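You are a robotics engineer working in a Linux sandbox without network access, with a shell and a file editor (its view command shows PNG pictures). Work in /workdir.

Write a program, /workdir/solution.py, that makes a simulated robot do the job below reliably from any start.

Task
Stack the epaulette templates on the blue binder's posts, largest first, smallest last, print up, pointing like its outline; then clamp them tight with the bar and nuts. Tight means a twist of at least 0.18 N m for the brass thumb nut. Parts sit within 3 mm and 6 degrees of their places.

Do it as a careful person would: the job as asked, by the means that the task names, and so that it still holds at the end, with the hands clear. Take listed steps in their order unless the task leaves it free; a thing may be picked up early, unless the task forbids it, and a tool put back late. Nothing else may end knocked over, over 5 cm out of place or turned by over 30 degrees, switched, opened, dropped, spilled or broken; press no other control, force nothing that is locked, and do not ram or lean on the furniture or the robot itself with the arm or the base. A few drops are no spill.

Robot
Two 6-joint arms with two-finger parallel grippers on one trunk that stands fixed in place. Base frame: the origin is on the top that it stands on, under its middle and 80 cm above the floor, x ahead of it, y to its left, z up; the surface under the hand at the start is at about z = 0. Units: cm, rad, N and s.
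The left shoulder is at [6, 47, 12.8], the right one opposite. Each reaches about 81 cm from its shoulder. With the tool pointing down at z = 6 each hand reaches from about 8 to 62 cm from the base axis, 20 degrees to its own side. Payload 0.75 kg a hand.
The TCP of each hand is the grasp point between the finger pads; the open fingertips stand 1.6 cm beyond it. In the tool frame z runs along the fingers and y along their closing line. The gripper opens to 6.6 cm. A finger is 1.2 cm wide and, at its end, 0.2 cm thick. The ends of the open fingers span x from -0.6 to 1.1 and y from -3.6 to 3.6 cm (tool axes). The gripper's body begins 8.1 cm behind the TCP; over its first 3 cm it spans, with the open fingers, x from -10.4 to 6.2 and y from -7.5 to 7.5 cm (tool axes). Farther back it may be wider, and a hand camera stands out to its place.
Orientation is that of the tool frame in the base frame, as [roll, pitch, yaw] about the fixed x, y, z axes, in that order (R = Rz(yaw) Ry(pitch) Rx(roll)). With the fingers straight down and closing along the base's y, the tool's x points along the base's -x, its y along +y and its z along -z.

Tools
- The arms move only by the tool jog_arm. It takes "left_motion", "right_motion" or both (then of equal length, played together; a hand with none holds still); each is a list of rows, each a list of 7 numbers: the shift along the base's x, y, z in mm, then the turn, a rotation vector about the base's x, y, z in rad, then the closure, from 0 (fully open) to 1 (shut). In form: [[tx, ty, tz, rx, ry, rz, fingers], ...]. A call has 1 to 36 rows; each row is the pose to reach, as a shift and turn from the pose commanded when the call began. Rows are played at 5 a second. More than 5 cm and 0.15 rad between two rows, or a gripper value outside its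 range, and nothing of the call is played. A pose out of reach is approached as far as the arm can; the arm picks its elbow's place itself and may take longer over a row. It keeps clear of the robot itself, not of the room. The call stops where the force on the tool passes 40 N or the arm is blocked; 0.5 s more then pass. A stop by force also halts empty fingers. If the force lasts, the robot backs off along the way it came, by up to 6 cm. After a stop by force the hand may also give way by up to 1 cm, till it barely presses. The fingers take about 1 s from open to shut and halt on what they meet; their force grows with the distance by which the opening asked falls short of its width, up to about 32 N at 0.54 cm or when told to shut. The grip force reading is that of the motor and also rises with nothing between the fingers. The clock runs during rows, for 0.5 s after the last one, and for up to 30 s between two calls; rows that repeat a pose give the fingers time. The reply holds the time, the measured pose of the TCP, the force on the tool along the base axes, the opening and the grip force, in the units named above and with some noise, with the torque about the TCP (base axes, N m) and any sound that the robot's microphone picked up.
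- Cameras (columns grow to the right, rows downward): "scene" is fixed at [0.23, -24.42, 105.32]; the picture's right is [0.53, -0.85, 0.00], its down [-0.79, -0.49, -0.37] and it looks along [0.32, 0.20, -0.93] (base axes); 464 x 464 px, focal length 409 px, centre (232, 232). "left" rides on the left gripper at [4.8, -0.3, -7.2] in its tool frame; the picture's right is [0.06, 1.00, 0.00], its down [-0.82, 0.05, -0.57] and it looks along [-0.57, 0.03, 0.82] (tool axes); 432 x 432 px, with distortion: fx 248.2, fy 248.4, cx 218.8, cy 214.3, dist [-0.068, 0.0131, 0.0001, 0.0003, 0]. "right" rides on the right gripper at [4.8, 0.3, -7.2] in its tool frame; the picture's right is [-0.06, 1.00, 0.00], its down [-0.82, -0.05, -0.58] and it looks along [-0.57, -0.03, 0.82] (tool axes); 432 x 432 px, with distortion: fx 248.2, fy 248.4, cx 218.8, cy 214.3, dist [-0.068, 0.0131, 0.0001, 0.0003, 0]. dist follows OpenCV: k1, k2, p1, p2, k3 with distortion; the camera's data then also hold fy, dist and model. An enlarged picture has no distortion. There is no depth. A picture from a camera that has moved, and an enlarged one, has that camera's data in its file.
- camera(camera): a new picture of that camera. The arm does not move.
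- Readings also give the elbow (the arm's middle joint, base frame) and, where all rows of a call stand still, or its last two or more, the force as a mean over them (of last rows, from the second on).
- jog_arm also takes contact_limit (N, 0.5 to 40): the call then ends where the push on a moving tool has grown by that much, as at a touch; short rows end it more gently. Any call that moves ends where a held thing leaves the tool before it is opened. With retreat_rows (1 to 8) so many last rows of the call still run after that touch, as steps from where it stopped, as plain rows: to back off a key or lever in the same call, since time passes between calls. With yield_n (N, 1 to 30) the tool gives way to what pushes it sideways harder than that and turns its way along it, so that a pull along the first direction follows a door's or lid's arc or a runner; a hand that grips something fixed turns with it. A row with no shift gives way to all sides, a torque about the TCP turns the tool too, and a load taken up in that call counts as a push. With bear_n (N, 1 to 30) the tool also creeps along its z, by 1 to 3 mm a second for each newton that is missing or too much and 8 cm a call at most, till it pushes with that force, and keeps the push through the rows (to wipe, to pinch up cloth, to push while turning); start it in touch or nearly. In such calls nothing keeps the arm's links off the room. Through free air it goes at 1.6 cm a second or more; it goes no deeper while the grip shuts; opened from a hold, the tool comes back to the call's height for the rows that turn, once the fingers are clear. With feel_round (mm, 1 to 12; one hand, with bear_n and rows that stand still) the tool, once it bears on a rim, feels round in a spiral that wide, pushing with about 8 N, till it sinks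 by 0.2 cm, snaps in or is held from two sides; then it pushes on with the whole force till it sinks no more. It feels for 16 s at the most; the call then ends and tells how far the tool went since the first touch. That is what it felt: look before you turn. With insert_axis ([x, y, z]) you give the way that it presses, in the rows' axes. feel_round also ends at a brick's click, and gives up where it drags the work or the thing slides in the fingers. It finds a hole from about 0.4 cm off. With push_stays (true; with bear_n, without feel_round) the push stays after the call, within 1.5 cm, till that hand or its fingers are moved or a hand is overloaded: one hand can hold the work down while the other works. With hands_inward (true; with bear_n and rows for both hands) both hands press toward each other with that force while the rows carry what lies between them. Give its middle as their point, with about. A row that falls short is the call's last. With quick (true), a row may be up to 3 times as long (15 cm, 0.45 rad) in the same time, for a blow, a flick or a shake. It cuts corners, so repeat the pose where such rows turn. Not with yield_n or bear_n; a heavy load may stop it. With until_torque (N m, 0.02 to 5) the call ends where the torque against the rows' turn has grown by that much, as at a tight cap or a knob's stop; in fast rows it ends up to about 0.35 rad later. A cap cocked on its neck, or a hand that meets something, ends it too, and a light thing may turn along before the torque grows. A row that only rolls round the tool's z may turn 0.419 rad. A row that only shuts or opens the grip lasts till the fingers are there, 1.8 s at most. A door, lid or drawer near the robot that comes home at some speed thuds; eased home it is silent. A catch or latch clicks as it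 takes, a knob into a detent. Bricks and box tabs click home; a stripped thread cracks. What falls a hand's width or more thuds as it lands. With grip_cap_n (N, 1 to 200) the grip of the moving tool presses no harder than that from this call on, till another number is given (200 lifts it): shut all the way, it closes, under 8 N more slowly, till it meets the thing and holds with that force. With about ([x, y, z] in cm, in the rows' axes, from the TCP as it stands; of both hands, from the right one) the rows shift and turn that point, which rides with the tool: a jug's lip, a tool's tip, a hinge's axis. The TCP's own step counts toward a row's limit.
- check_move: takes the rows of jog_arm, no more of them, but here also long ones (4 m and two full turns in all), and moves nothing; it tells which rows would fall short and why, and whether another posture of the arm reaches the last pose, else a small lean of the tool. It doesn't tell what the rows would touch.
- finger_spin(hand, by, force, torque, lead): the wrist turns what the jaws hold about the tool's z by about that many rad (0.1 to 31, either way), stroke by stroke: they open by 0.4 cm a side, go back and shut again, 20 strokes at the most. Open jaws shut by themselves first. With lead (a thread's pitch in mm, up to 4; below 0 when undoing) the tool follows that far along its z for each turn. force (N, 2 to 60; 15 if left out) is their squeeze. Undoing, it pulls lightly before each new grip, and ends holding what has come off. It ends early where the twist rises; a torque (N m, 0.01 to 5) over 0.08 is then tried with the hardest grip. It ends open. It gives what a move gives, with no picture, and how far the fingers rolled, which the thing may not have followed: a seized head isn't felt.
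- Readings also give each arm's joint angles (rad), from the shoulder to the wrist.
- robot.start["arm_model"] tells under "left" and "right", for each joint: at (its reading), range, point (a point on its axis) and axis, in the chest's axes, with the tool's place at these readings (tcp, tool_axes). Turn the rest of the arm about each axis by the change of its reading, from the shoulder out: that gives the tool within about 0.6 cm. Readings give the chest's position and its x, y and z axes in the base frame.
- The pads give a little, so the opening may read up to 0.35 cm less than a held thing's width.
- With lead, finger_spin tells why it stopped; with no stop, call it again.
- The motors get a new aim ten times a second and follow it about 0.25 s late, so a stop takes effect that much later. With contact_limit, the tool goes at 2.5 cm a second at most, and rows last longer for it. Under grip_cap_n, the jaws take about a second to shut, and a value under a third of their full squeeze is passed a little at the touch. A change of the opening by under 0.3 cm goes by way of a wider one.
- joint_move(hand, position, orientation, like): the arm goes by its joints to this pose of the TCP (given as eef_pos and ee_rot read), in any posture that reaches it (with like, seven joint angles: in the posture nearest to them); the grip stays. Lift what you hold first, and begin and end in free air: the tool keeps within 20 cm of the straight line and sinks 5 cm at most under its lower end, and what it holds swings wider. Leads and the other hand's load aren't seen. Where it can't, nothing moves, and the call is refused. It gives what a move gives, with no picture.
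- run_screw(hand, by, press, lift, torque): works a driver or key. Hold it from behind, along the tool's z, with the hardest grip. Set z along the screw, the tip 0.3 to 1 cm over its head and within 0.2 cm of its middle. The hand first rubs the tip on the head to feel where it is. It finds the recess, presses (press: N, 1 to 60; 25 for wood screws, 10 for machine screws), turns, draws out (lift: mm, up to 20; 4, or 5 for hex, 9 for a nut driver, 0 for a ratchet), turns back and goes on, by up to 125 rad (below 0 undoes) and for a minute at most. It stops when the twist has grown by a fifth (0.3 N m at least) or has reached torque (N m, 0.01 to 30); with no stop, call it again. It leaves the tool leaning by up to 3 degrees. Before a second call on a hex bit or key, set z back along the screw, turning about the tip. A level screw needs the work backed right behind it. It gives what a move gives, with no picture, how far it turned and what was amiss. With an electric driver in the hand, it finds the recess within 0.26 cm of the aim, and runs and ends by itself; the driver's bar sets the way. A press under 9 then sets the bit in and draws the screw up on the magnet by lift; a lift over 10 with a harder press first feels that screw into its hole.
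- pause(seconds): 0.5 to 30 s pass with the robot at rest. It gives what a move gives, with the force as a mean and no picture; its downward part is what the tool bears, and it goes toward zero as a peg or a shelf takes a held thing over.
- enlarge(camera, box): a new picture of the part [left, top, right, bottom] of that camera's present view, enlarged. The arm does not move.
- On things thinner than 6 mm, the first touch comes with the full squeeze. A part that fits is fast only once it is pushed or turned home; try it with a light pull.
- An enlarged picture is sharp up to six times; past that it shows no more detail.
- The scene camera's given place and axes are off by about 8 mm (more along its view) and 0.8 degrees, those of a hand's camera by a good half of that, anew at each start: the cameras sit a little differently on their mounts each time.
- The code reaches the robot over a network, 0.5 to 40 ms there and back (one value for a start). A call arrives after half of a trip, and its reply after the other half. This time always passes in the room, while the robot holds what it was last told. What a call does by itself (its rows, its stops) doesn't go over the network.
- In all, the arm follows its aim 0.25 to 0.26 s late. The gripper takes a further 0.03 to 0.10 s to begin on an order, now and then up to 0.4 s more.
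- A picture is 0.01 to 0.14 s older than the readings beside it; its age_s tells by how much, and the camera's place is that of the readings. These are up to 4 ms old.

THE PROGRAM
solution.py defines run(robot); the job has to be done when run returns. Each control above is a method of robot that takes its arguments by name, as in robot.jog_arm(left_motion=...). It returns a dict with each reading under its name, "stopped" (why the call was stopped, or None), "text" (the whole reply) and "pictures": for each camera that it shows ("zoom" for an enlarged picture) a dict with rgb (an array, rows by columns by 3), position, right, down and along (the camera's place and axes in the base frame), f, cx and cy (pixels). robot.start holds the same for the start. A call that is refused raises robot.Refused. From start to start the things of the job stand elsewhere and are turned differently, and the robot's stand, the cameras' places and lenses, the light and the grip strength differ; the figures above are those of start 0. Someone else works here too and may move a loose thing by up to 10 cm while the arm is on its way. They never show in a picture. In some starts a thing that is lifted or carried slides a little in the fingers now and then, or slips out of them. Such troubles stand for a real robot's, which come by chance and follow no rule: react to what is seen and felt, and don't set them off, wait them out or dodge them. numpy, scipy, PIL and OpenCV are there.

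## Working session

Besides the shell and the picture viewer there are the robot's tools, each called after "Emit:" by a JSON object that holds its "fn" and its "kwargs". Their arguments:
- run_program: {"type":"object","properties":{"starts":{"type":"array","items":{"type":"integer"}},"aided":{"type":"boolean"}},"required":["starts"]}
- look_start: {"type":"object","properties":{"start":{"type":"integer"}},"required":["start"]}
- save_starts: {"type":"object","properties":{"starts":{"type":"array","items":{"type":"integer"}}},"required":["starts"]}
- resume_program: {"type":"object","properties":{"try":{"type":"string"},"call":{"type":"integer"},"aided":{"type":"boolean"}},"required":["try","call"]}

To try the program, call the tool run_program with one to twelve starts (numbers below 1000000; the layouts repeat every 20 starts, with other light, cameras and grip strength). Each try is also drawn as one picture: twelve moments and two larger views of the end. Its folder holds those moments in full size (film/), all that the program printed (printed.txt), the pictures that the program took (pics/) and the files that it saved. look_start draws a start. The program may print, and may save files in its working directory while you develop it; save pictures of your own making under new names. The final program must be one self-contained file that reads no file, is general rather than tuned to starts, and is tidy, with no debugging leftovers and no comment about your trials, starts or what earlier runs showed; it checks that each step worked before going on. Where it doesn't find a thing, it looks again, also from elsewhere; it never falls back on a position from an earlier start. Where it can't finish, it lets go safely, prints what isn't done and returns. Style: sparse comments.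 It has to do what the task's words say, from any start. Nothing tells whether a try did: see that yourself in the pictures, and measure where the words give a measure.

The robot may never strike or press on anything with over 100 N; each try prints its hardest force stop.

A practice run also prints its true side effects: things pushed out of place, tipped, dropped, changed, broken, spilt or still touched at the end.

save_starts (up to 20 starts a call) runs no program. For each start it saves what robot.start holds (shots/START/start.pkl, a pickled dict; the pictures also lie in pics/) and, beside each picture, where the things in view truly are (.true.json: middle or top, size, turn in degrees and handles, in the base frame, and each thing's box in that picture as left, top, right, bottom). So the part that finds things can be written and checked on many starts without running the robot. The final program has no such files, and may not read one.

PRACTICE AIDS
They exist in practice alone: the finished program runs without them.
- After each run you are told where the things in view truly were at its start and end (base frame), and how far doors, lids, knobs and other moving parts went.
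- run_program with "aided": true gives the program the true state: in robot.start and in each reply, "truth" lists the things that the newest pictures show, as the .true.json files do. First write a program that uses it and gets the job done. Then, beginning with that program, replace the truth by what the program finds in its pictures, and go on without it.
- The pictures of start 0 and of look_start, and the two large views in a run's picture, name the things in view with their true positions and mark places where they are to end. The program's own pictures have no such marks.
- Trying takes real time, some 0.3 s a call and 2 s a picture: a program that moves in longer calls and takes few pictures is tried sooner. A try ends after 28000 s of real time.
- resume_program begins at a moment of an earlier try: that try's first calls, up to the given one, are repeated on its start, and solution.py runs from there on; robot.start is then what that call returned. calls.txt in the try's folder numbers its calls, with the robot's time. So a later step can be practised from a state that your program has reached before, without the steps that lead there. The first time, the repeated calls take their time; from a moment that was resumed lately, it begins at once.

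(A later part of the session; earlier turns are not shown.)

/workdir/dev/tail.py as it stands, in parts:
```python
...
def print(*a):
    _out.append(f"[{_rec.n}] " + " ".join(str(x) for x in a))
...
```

View /tmp/ends029.png

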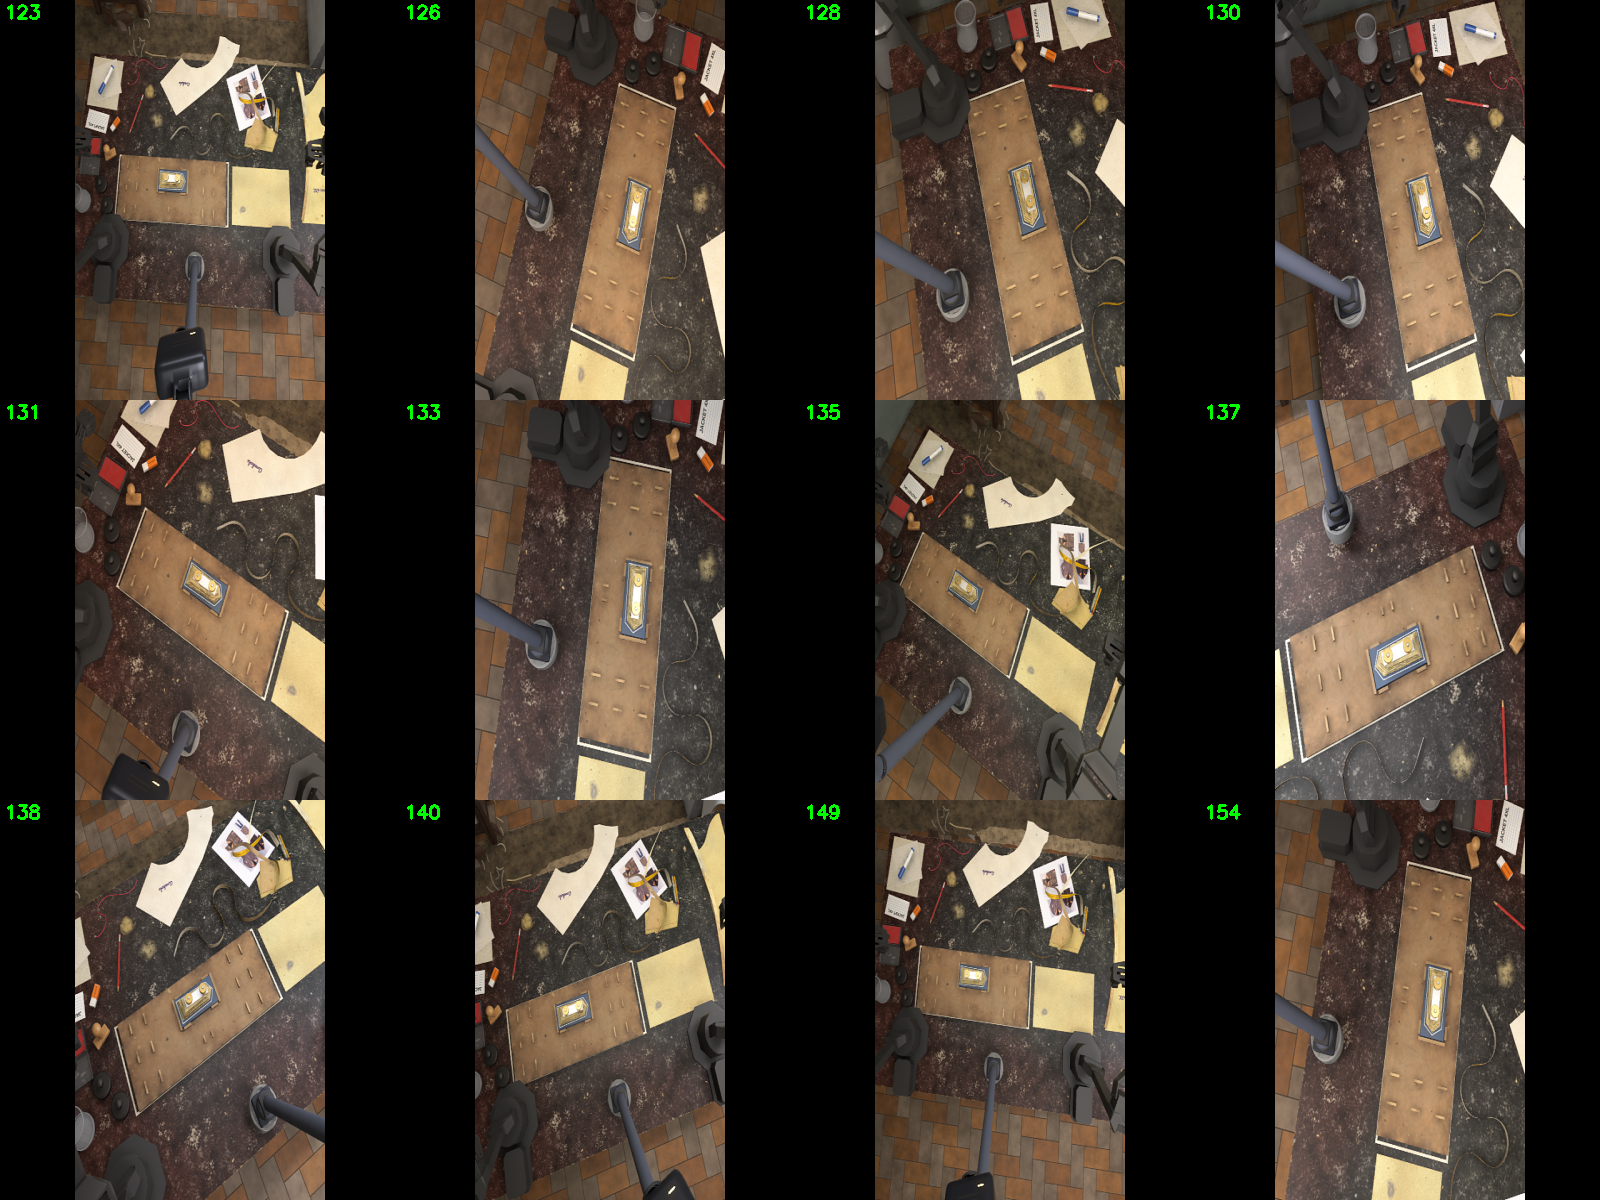

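View /tmp/close029.png

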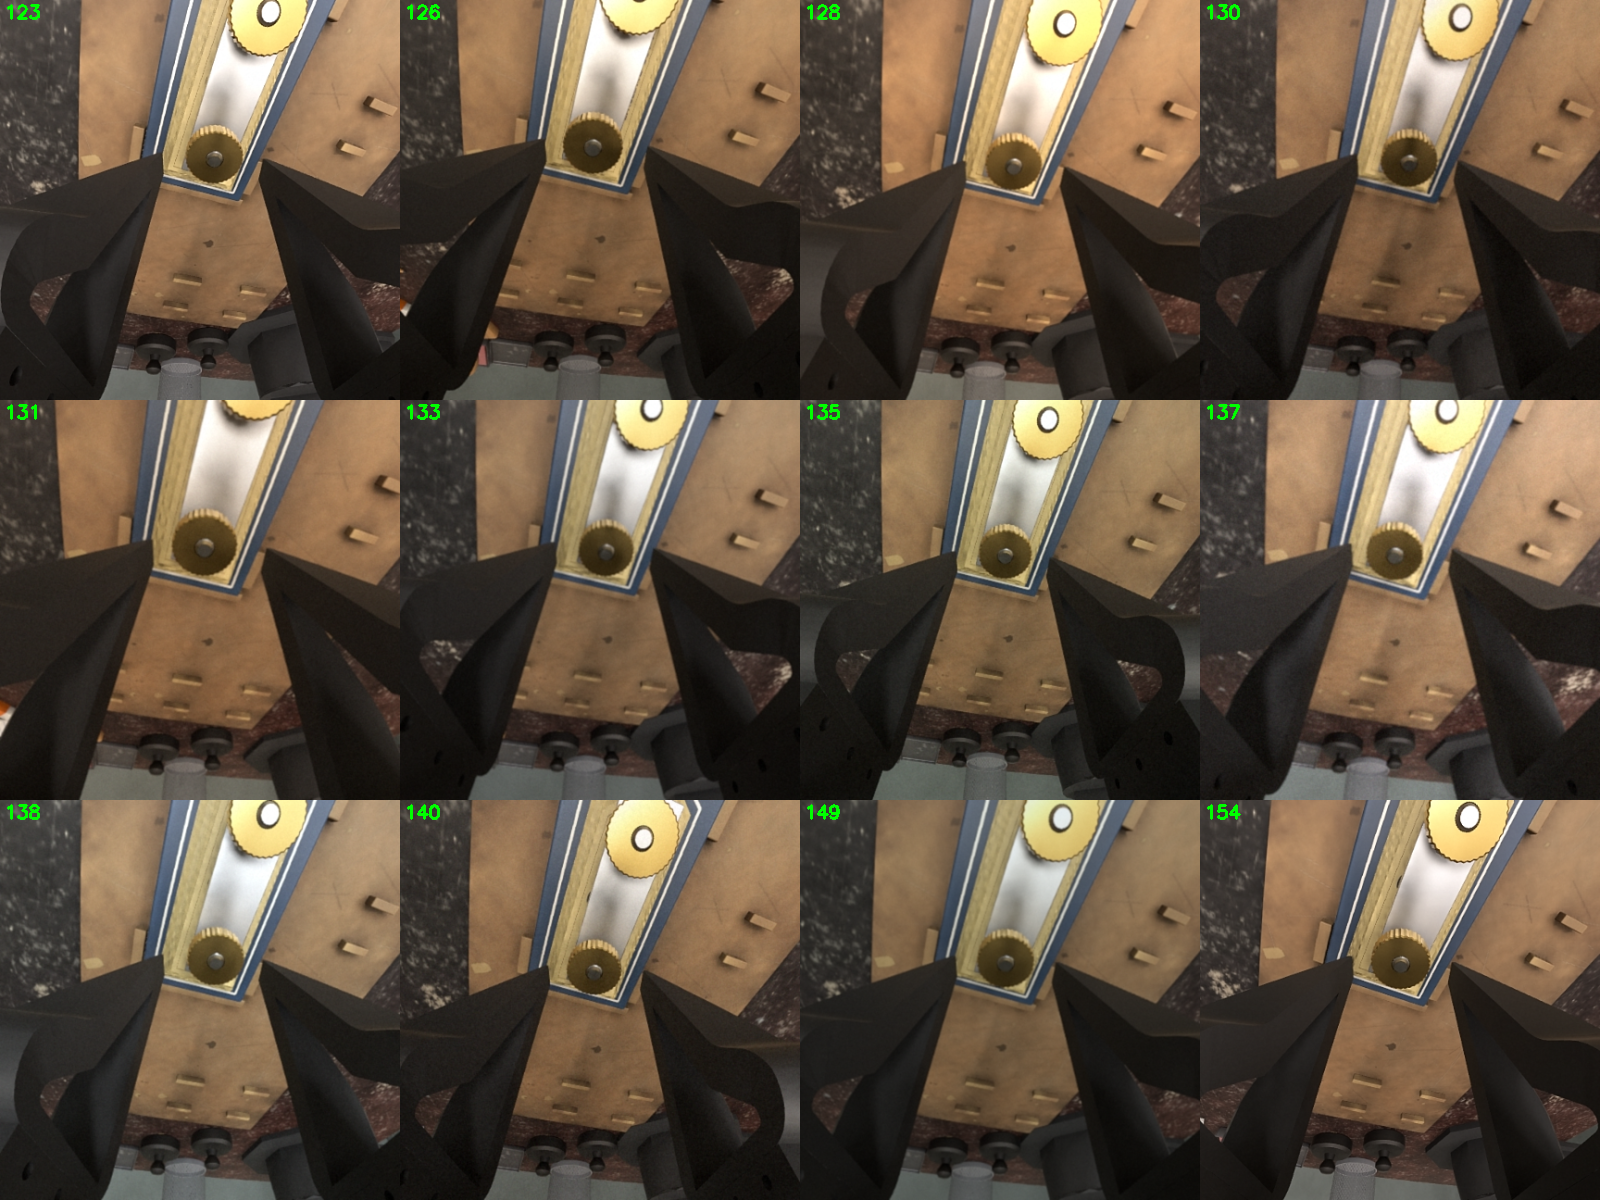

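```bash
cd /workdir && python3 - <<'EOF'
import glob, cv2, numpy as np
L=[(128,[50,64,82,85,111]),(128,[384,403,405,407,419]),(133,[174,184,196,217,242]),(140,[331,354,358,378,383])]
rows=[]
for s,ns in L:
    r=[]
    for n in ns:
        f=glob.glob(f'runs/029_start{s}/pics/{n:03d}_*.png')[0]
        im=cv2.resize(cv2.imread(f),(340,340),interpolation=cv2.INTER_AREA); cv2.putText(im,f'{s}:{n}',(4,18),0,.6,(0,255,0),2); r.append(im)
    rows.append(np.hstack(r))
cv2.imwrite('/tmp/slips029.png',np.vstack(rows))
EOF
```

```text
(no output)
```

View /tmp/slips029.png

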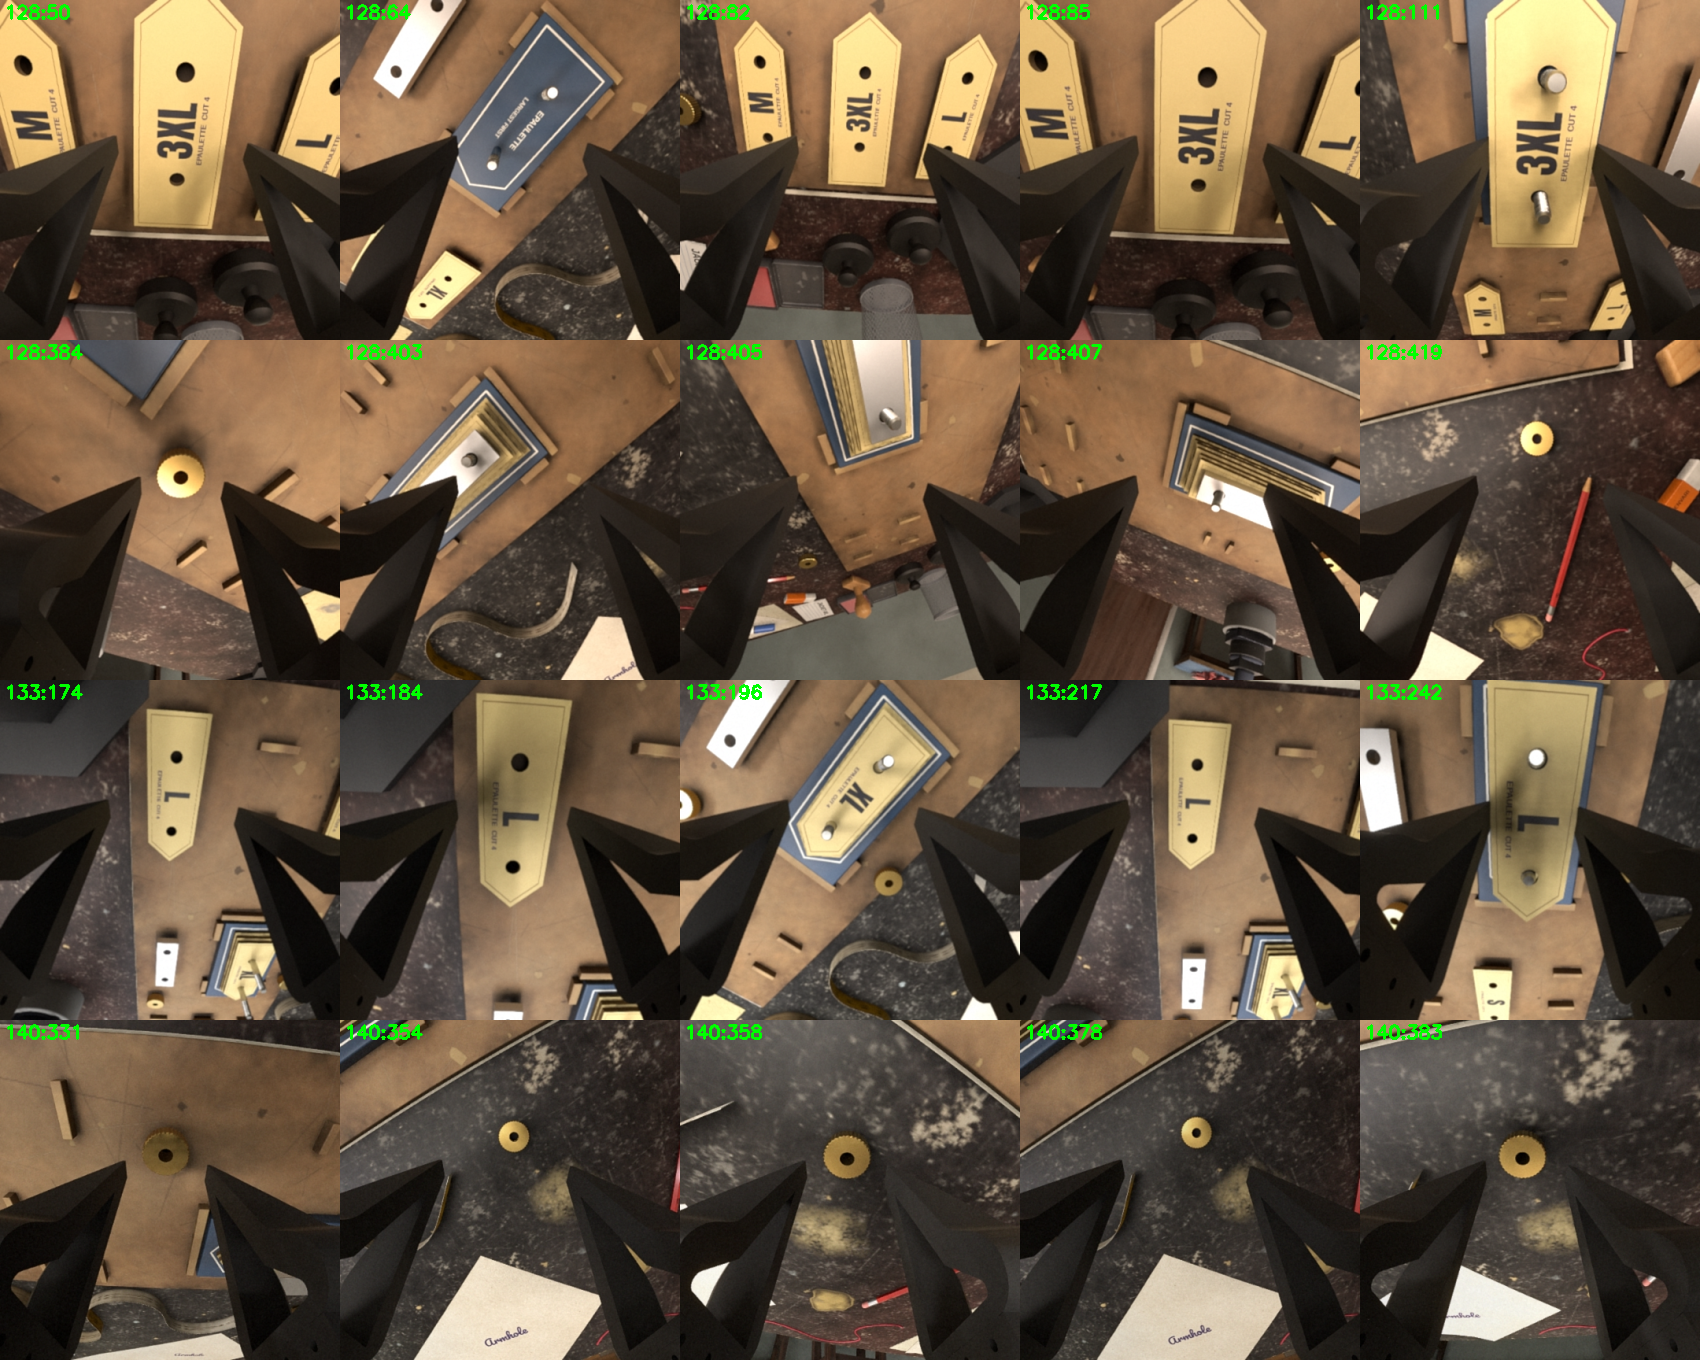

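```bash
cd /workdir && python3 - <<'EOF'
import glob, cv2, numpy as np
ns=[424,432,440,443,445,447,449,453,456,466,473,477,484,487,494,497,504,508,515,518]
r=[]
for n in ns:
    f=glob.glob(f'runs/029_start128/pics/{n:03d}_*.png')[0]
    im=cv2.resize(cv2.imread(f),(320,320),interpolation=cv2.INTER_AREA); cv2.putText(im,f'{n}',(4,18),0,.6,(0,255,0),2); r.append(im)
cv2.imwrite('/tmp/n128.png',np.vstack([np.hstack(r[i:i+5]) for i in range(0,20,5)]))
EOF
grep -v '#DBG' src/h_nuts.py | sed -n 1,215p
```

```text
# ---------------------------------------------------------------- nuts

POSTS = {-1: "first", 1: "second"}
NUT_OPENING = NUT.width + 1.5
STROKE = 2.7
SEAT_TWIST, TIGHT_TWIST, SURE_TWIST, AIMED_TWIST = 0.11, 0.18, 0.235, 0.29
SPINS = np.linspace(-2.75, 2.75, 23)
NUT_LEANS = (0.0, 0.15, 0.3, 0.42, 0.55, -0.15, -0.28, -0.4, -0.55, -0.75)
POST_LEANS, LAYING_LEANS = (-0.41, 0.56), (-0.85, 0.66)
FINGER_PATHS = np.array([(x, side * y, 0) for x, side, y in product((-0.5, 0, 0.5), (-1, 1), np.arange(1.6, 2.9, 0.2))])


def at_rest(nut):
    """The nut's pose with noise in its tilt dropped where it lies flat, on either side."""
    if abs(nut.R[2, 2]) < 0.96:
        return nut
    return Pose(nut(NUT_MIDDLE), DOWN if nut.tilt > 2 else None) @ Pose(-NUT_MIDDLE)


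def nut_grasp(nut, axes):
    """Tool pose with the pads on the nut's disc and the tips just clear of what it lies on."""
    x, y, z = nut((0, 0, -DISC_HEIGHT / 2))
    tips = nut_underside(nut) + (0.15 if nut.tilt > 2 else 0.35)
    z = max(z - 0.13, tips - 0.45 * axes[2, 2] + TIP_HALF * abs(axes[2, 0]))
    return Pose((x, y, z) - axes @ (0.28, 0, TIP_Z - 0.45), axes)


def righting_lean(hold):
    """The lean of the tool at which the nut that it holds is upright."""
    return float(np.arctan2(hold.R[0, 2], -hold.R[2, 2]))


class Clamper:
    """Puts the nuts on the posts and screws them down."""

    def __init__(self, bench):
        self.bench, self.tried = bench, []

    def clears_binder(self, tool):
        """Whether the open fingers and the gripper's body stay off the posts and the stack."""
        bench = self.bench
        rings = [bench.post(side) + circle_edges(0, NUT_RADIUS, 6, 0.6)[0] for side in (-1, 1)]
        x, y, z = tool.inv()(np.concatenate([bench.stack_edges()] + rings)).T
        rise = TIP_Z - z
        in_body = (z < -6) & (x > -11.5) & (x < 8) & (np.abs(y) < 8.5)
        in_fingers = (rise > 0) & (np.abs(x - TIP_X) < 0.8 + 0.3 * rise) & (np.abs(y) < 2.6 + 0.5 * rise)
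        return not np.any(in_body | in_fingers)

    def turn_at_post(self, arm, post, hold):
        """The pose for the held nut just touching the post that needs the least roll, or None."""
        looking = (hold.inv() @ Pose(R=DOWN)).yaw
        for spin in sorted(SPINS, key=lambda spin: abs(spin - arm.spin)):
            yaw = Pose(R=arm.facing(post, spin) @ DOWN).yaw - looking
            nut = level(*(post + NUT_HEIGHT * UP), yaw)
            if arm.reaches(*[nut.raised(dz) @ hold.inv() for dz in (-1, 2.5)]):
                return nut
        return None

    def laying_pose(self, arm, hold):
        """The tool pose that lays the held nut beside the binder, righted as far as the hand can lean, or None."""
        bench = self.bench
        places = [place for place in bench.on_posts(BOARD_Z)(list(product((11.5, -11.5), (0, -5), [0])))
                  if all(norm((spot.pose.p - place)[:2]) > 4.5 for spot in bench.spots)]
        for place, spin in product(sorted(places, key=lambda place: norm(place - arm.pivots[1])),
                                   sorted(SPINS, key=lambda spin: abs(spin - arm.spin))):
            tool = Pose(R=arm.facing(place, spin, np.clip(righting_lean(hold), *LAYING_LEANS)))
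            nut = tool @ hold
            low = min(nut_underside(nut), *tool(TIP_CORNERS)[:, 2])
            tool = Pose(place - (*nut(NUT_MIDDLE)[:2], low - 0.1), tool.R)
            if (self.clears_binder(tool) and arm.reaches(tool, tool.raised(3), tool.raised(9))
                    and bench.can_come_down(arm, tool)):
                return tool
        return None

    def grasps(self, view, nut):
        """The (arm, tool pose) pairs across the nut's disc; upright ones over bare ground come first."""
        bench, options = self.bench, []
        axis, ground = nut.R[:, 2], (*nut(NUT_MIDDLE)[:2], nut_underside(nut))
        for heading in np.arctan2(axis[1], axis[0]) + ALL_ROUND[::3]:
            clutter = roughness(view, level(*ground, heading)(FINGER_PATHS)).mean()
            for arm, lean in product(bench.arms, NUT_LEANS):
                tool = nut_grasp(nut, pointing_down(heading, lean))
                skew, righting = abs(tool.R[:, 1] @ axis), righting_lean(tool.inv() @ nut)
                left_over = abs(righting - np.clip(righting, *LAYING_LEANS))
                if skew < 0.1 and left_over < max(nut.tilt - 0.5, 0.3) and arm.span(tool.raised(2.2)) < MAX_SPAN:
                    cost = abs(lean) + 0.3 * abs(righting) + 0.2 * (righting < 0) + 3 * max(left_over, 0.3)
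                    cost += 3 * skew + 6 * clutter
                    cost += 0.02 * norm(tool.minus(arm.tool)[3:]) + 0.15 * (arm is not bench.busy)
                    cost += 0.5 * sum(norm(tool.minus(old) * (1, 1, 1, 6, 6, 6)) < 2 for old in self.tried)
                    options.append((cost, arm, tool))
        return [(arm, tool) for _, arm, tool in sorted(options, key=lambda option: option[0])]

    def plan(self, view, nut, post):
        """The arm, its axes for the grasp, and whether that reaches the post or only a place to lay the nut down."""
        grasps = self.grasps(view, nut)
        for direct in (True, False):
            in_vain = set()
            for arm, tool in grasps:
                hold = tool.inv() @ nut
                lean = round(righting_lean(hold), 2)
                if (arm, lean) in in_vain or (direct and not POST_LEANS[0] < lean < POST_LEANS[1]):
                    continue
                if self.clears_binder(tool) and arm.reaches(tool, tool.raised(2.2)):
                    if (self.turn_at_post(arm, post, hold) if direct else self.laying_pose(arm, hold)) is None:
                        in_vain.add((arm, lean))
                    elif self.bench.can_come_down(arm, tool):
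                        return arm, tool.R, direct
        raise Trouble("the nut is out of reach")

    def is_loose(self, nut):
        return all(norm((nut.p - self.bench.post(side))[:2]) > 2 for side in self.bench.capped)

    def locate(self):
        """Finds a loose nut with a hand's camera. How a fallen one lies takes views from three sides."""
        bench = self.bench
        for spot in bench.candidates(NUT):
            arm = bench.overlook(spot.pose.p, max(POST_Z + 4 - spot.pose.p[2], 4))
            view = arm.look()
            heights = (spot.pose.p[2],) if spot.sure and spot.pose.p[2] > 3 else NUT_HEIGHTS
            fits = [fit for _, fit in spot_nuts(view, spot.pose.p, 11, heights) if self.is_loose(fit.pose)]
            fit = min(fits, key=lambda fit: norm(fit.pose.p - spot.pose.p), default=None)
            if fit is None or fit.pose.tilt > 0.28:
                views = [view]
                for spin in sorted((-2.1, 0, 2.1), key=lambda spin: abs(spin - arm.spin))[1:]:
                    arm.expect_no(arm.roll(spin - arm.spin, rest=3))
                    views.append(arm.look())
                point, seen_in = (fit.pose.p, view) if fit else (spot.pose.p, bench.scene.whole)
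                fit = fit_any_nut(views, point, seen_in)
                if not (fit.good(0.56) and self.is_loose(fit.pose)):
                    continue
            bench.spots = [spot for spot in bench.spots if norm(spot.pose.p - fit.pose.p) > 2]
            return view, at_rest(fit.pose)

    def sight_near(self, far, near, nut):
        """The nut's pose from close by. Its face alone will do where it is plainly upright."""
        guesses = [nut.nudged(np.r_[3 * shift, 0, 0, 0, 0]) for shift in SEEKING[1:]]
        if nut.tilt:
            fit = fit_nut(near, guesses, (0.3, 0.1), NutBody(near, nut))
        else:
            guesses += [Pose(far.slid_to(nut.p, z)) for z in NUT_HEIGHTS]
            fit = fit_nut(near, guesses, (0.3, 0.3, 0.023, 0.003, 0.003, 0.01))
            if fit.good(0.75) and is_brass(near.colours(fit.pose(NUT.face))):
                return Pose(fit.pose.p)
            fit = fit_any_nut([far, near], nut(NUT_MIDDLE), far)
        if not fit.good(0.56):
            raise Trouble("the nut is not where it was")
        return at_rest(fit.pose)

    def pick(self, side):
        """Grasps a loose nut. Gives the arm, the nut's pose in its hand, and whether it can go to the post so."""
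        bench = self.bench
        far, nut = self.locate()
        for _ in range(3):
            arm, axes, direct = self.plan(far, nut, bench.post(side))
            bench.take_turn(arm)
            arm.aim_width(NUT_OPENING)
            self.tried.append(nut_grasp(nut, axes))
            bench.travel(arm, self.tried[-1].raised(2.2), rest=3)
            planned, nut = nut, self.sight_near(far, arm.look(), nut)
            if norm(nut.R[:, 2] - planned.R[:, 2]) < 0.2:
                bench.grasp(arm, NUT, nut_grasp(nut, axes))
                return arm, arm.tool.inv() @ nut, direct
        raise Trouble("it is not clear how the nut lies")

    def turn_over(self, arm, hold):
        """Lays the nut down upright, or on its rim if it was upside down, to be taken anew."""
        tool = self.laying_pose(arm, hold)
        if tool is None:
            raise Trouble("the hand cannot lay the nut down")
        self.bench.lay_down(arm, tool)
        self.bench.note(NUT, Pose((tool @ hold)(NUT_MIDDLE)), True)

    def sight_held(self, arm, hold):
        """The nut's pose in the hand; only a clear change of its height or tilt is believed."""
        view, guess = arm.look(), arm.tool @ hold
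        fit = fit_nut(view, [guess], (0.3, 0.3, 0.03, 0.003, 0.003, 0.01))
        if not fit.good(0.7):
            guesses = [arm.tool @ hold.nudged(np.array([x, 0, z, 0, pitch, 0]))
                       for pitch, x, z in product((0, -0.3, 0.3), (0, -0.4, 0.4), (0, 0.5))]
            slid = fit_nut(view, guesses, (0.3, 0.15))
            fit = slid if slid.support > fit.support + 0.12 else fit
        if not fit.good(0.5):
            raise Trouble("the nut is not seen in the hand")
        return arm.tool.inv() @ fit.pose

    def place(self, arm, hold, side):
        """Slips the nut over the post, down to where the thread begins."""
        bench = self.bench
        nut = self.turn_at_post(arm, bench.post(side), hold)
        if nut is None:
            raise Trouble("the hand cannot bring the nut to the post")
        arm.go(arm.above(arm.tool, arm.tool.p[2] + 3), step=1.5)
        bench.travel(arm, nut.raised(2.4) @ hold.inv())
        for shift in SEEKING:
            arm.go(nut.raised(1.2) @ hold.inv(), step=1.0, rest=3)
            hold = self.sight_held(arm, hold)
            touching = nut.nudged(np.r_[shift, 0, 0, 0, 0]) @ hold.inv()
            bench.lower_past(arm, touching, hold((0, 0, -NUT_HEIGHT)), 0.5, (0.0, -0.5, -1.0))
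            hold = self.sight_held(arm, hold)
            miss = arm.tool(hold.p) - nut.p
            if miss[2] < -0.45 and norm(miss[:2]) < 0.5:
                bench.release(arm)
                arm.go(arm.tool.raised(3), step=1.0, rest=3)
                return
            arm.go(arm.tool.raised(1.5), step=0.8)
        raise Trouble("the nut does not go over the post")

    def sight_on_post(self, arm, guess):
        """The camera's place and the middle of the nut's face as seen from it, or None."""
        view = arm.look()
        fit = fit_nut(view, [Pose(guess + (*(3 * shift), 0)) for shift in SEEKING])
        return (view.pose.p, fit.pose.p) if fit.good(0.58) else None

    def cap(self, side):
        """Gets a nut onto the post."""
```

View /tmp/n128.png

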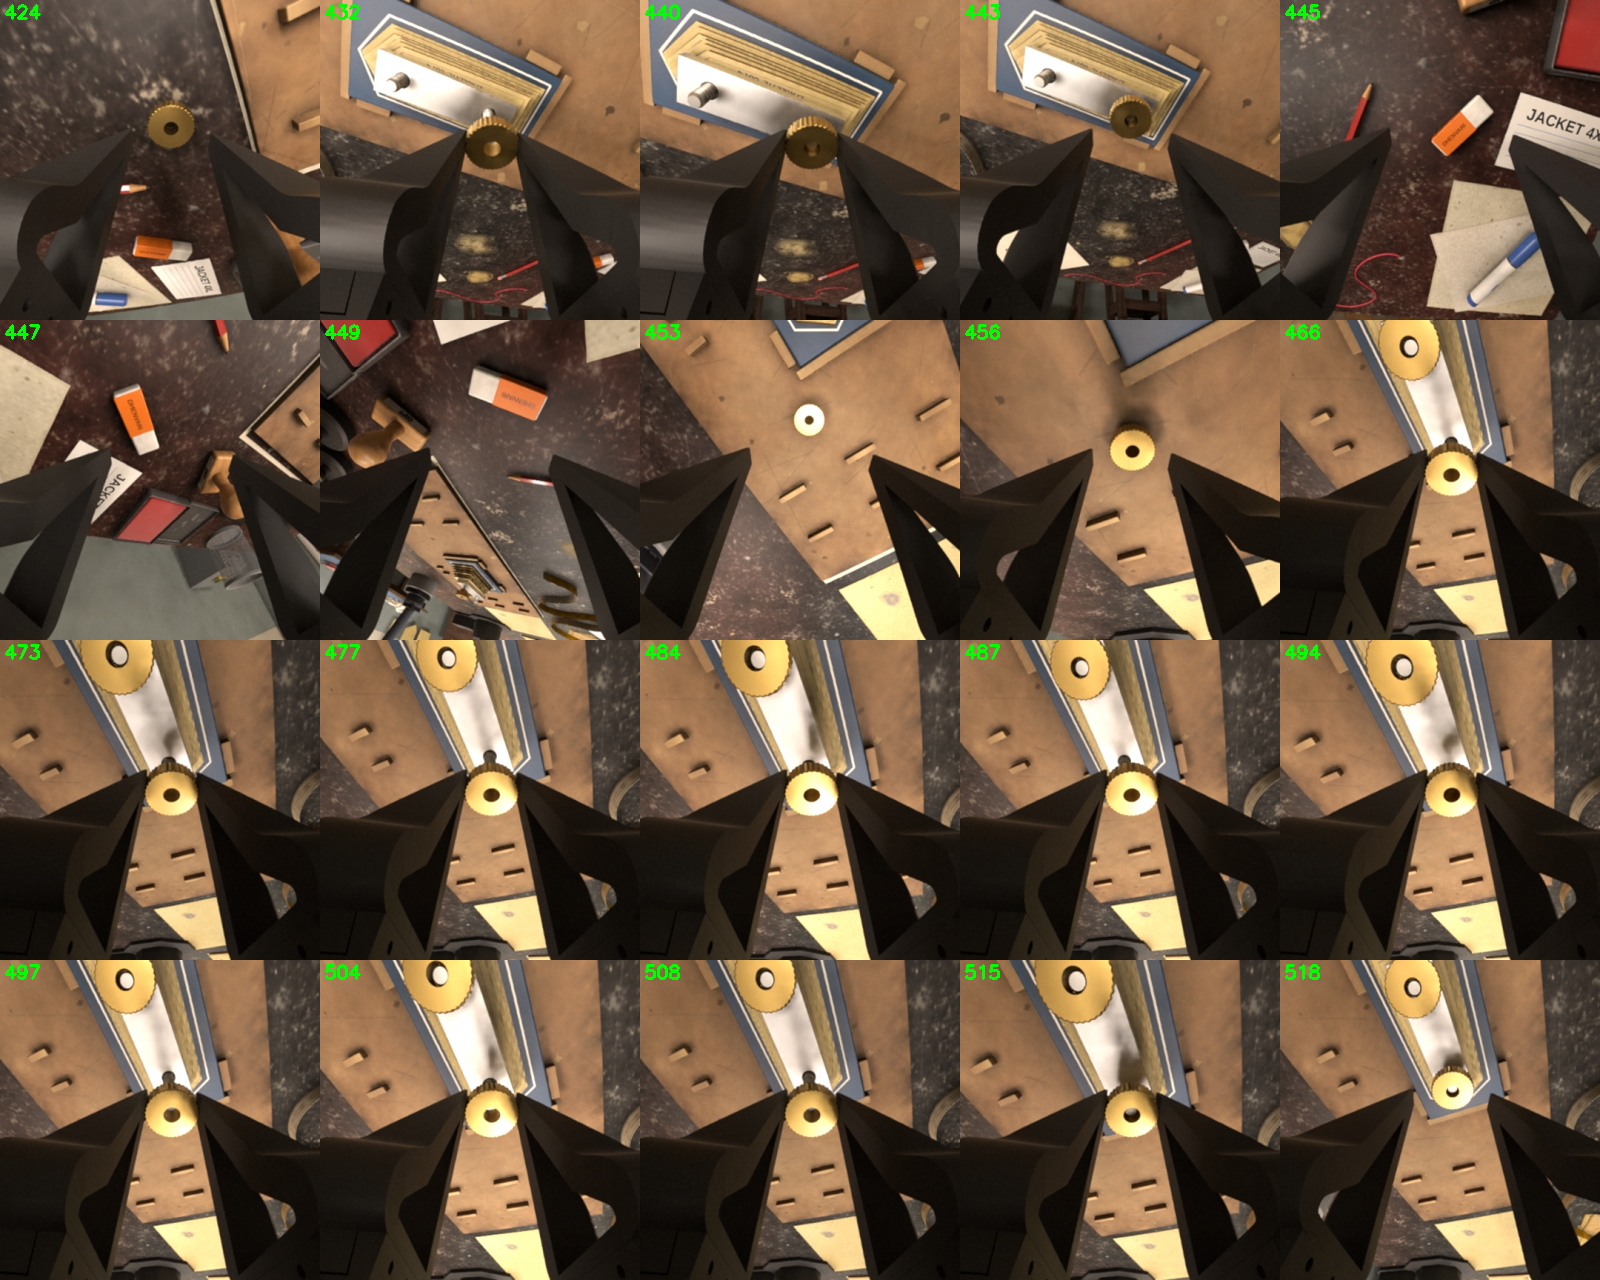

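```bash
cd /workdir; ls start0 start0/pics; ls shots | head -3; python3 - <<'EOF'
import json,glob
f=sorted(glob.glob('/workdir/shots/*/pics/*scene*.true.json')+glob.glob('/workdir/shots/*/*scene*.true.json'))[0]
d=json.load(open(f)); print(f)
for t in (d if isinstance(d,list) else d.get('things',d)):
    s=json.dumps(t)
    if any(k in s for k in ('binder','board','place')): print(s[:400])
EOF
cmp solution.py runs/029_start140/solution.py && echo same; grep -n '#' solution.py | cut -c1-150
```

```text
start0:
pics

start0/pics:
000_left.json
000_left.png
000_right.json
000_right.png
000_scene.json
000_scene.png
0
1
10
/workdir/shots/0/pics/000_scene.true.json
same
21:SHOULDER_Z = 5.1  # Here the posts widen from thread to shaft.
24:# The nut is a knurled disc on top of a hub.
27:# Sideways shifts to try in turn where a part doesn't go on.
97:# ---------------------------------------------------------------- shapes
185:            edges.pop()  # Face on, the hub does not stand out from the disc.
247:# ---------------------------------------------------------------- pictures
446:# ---------------------------------------------------------------- arms
451:# How far friction lets each joint trail its command, and how uncertain a small step of it is.
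454:# Spread of an arm's unknown errors: joint zeros, sag, base pose, camera mount.
604:                row[3:] *= 1 - 2 * np.pi / norm(row[3:])  # The same turn, counted on past half a circle.
781:# ---------------------------------------------------------------- finding things
1017:# ---------------------------------------------------------------- the work place
1300:# ---------------------------------------------------------------- templates and bar
1557:# ---------------------------------------------------------------- nuts
1858:                # Pads that slip round a tight nut work their way off it and drag the board along.
```

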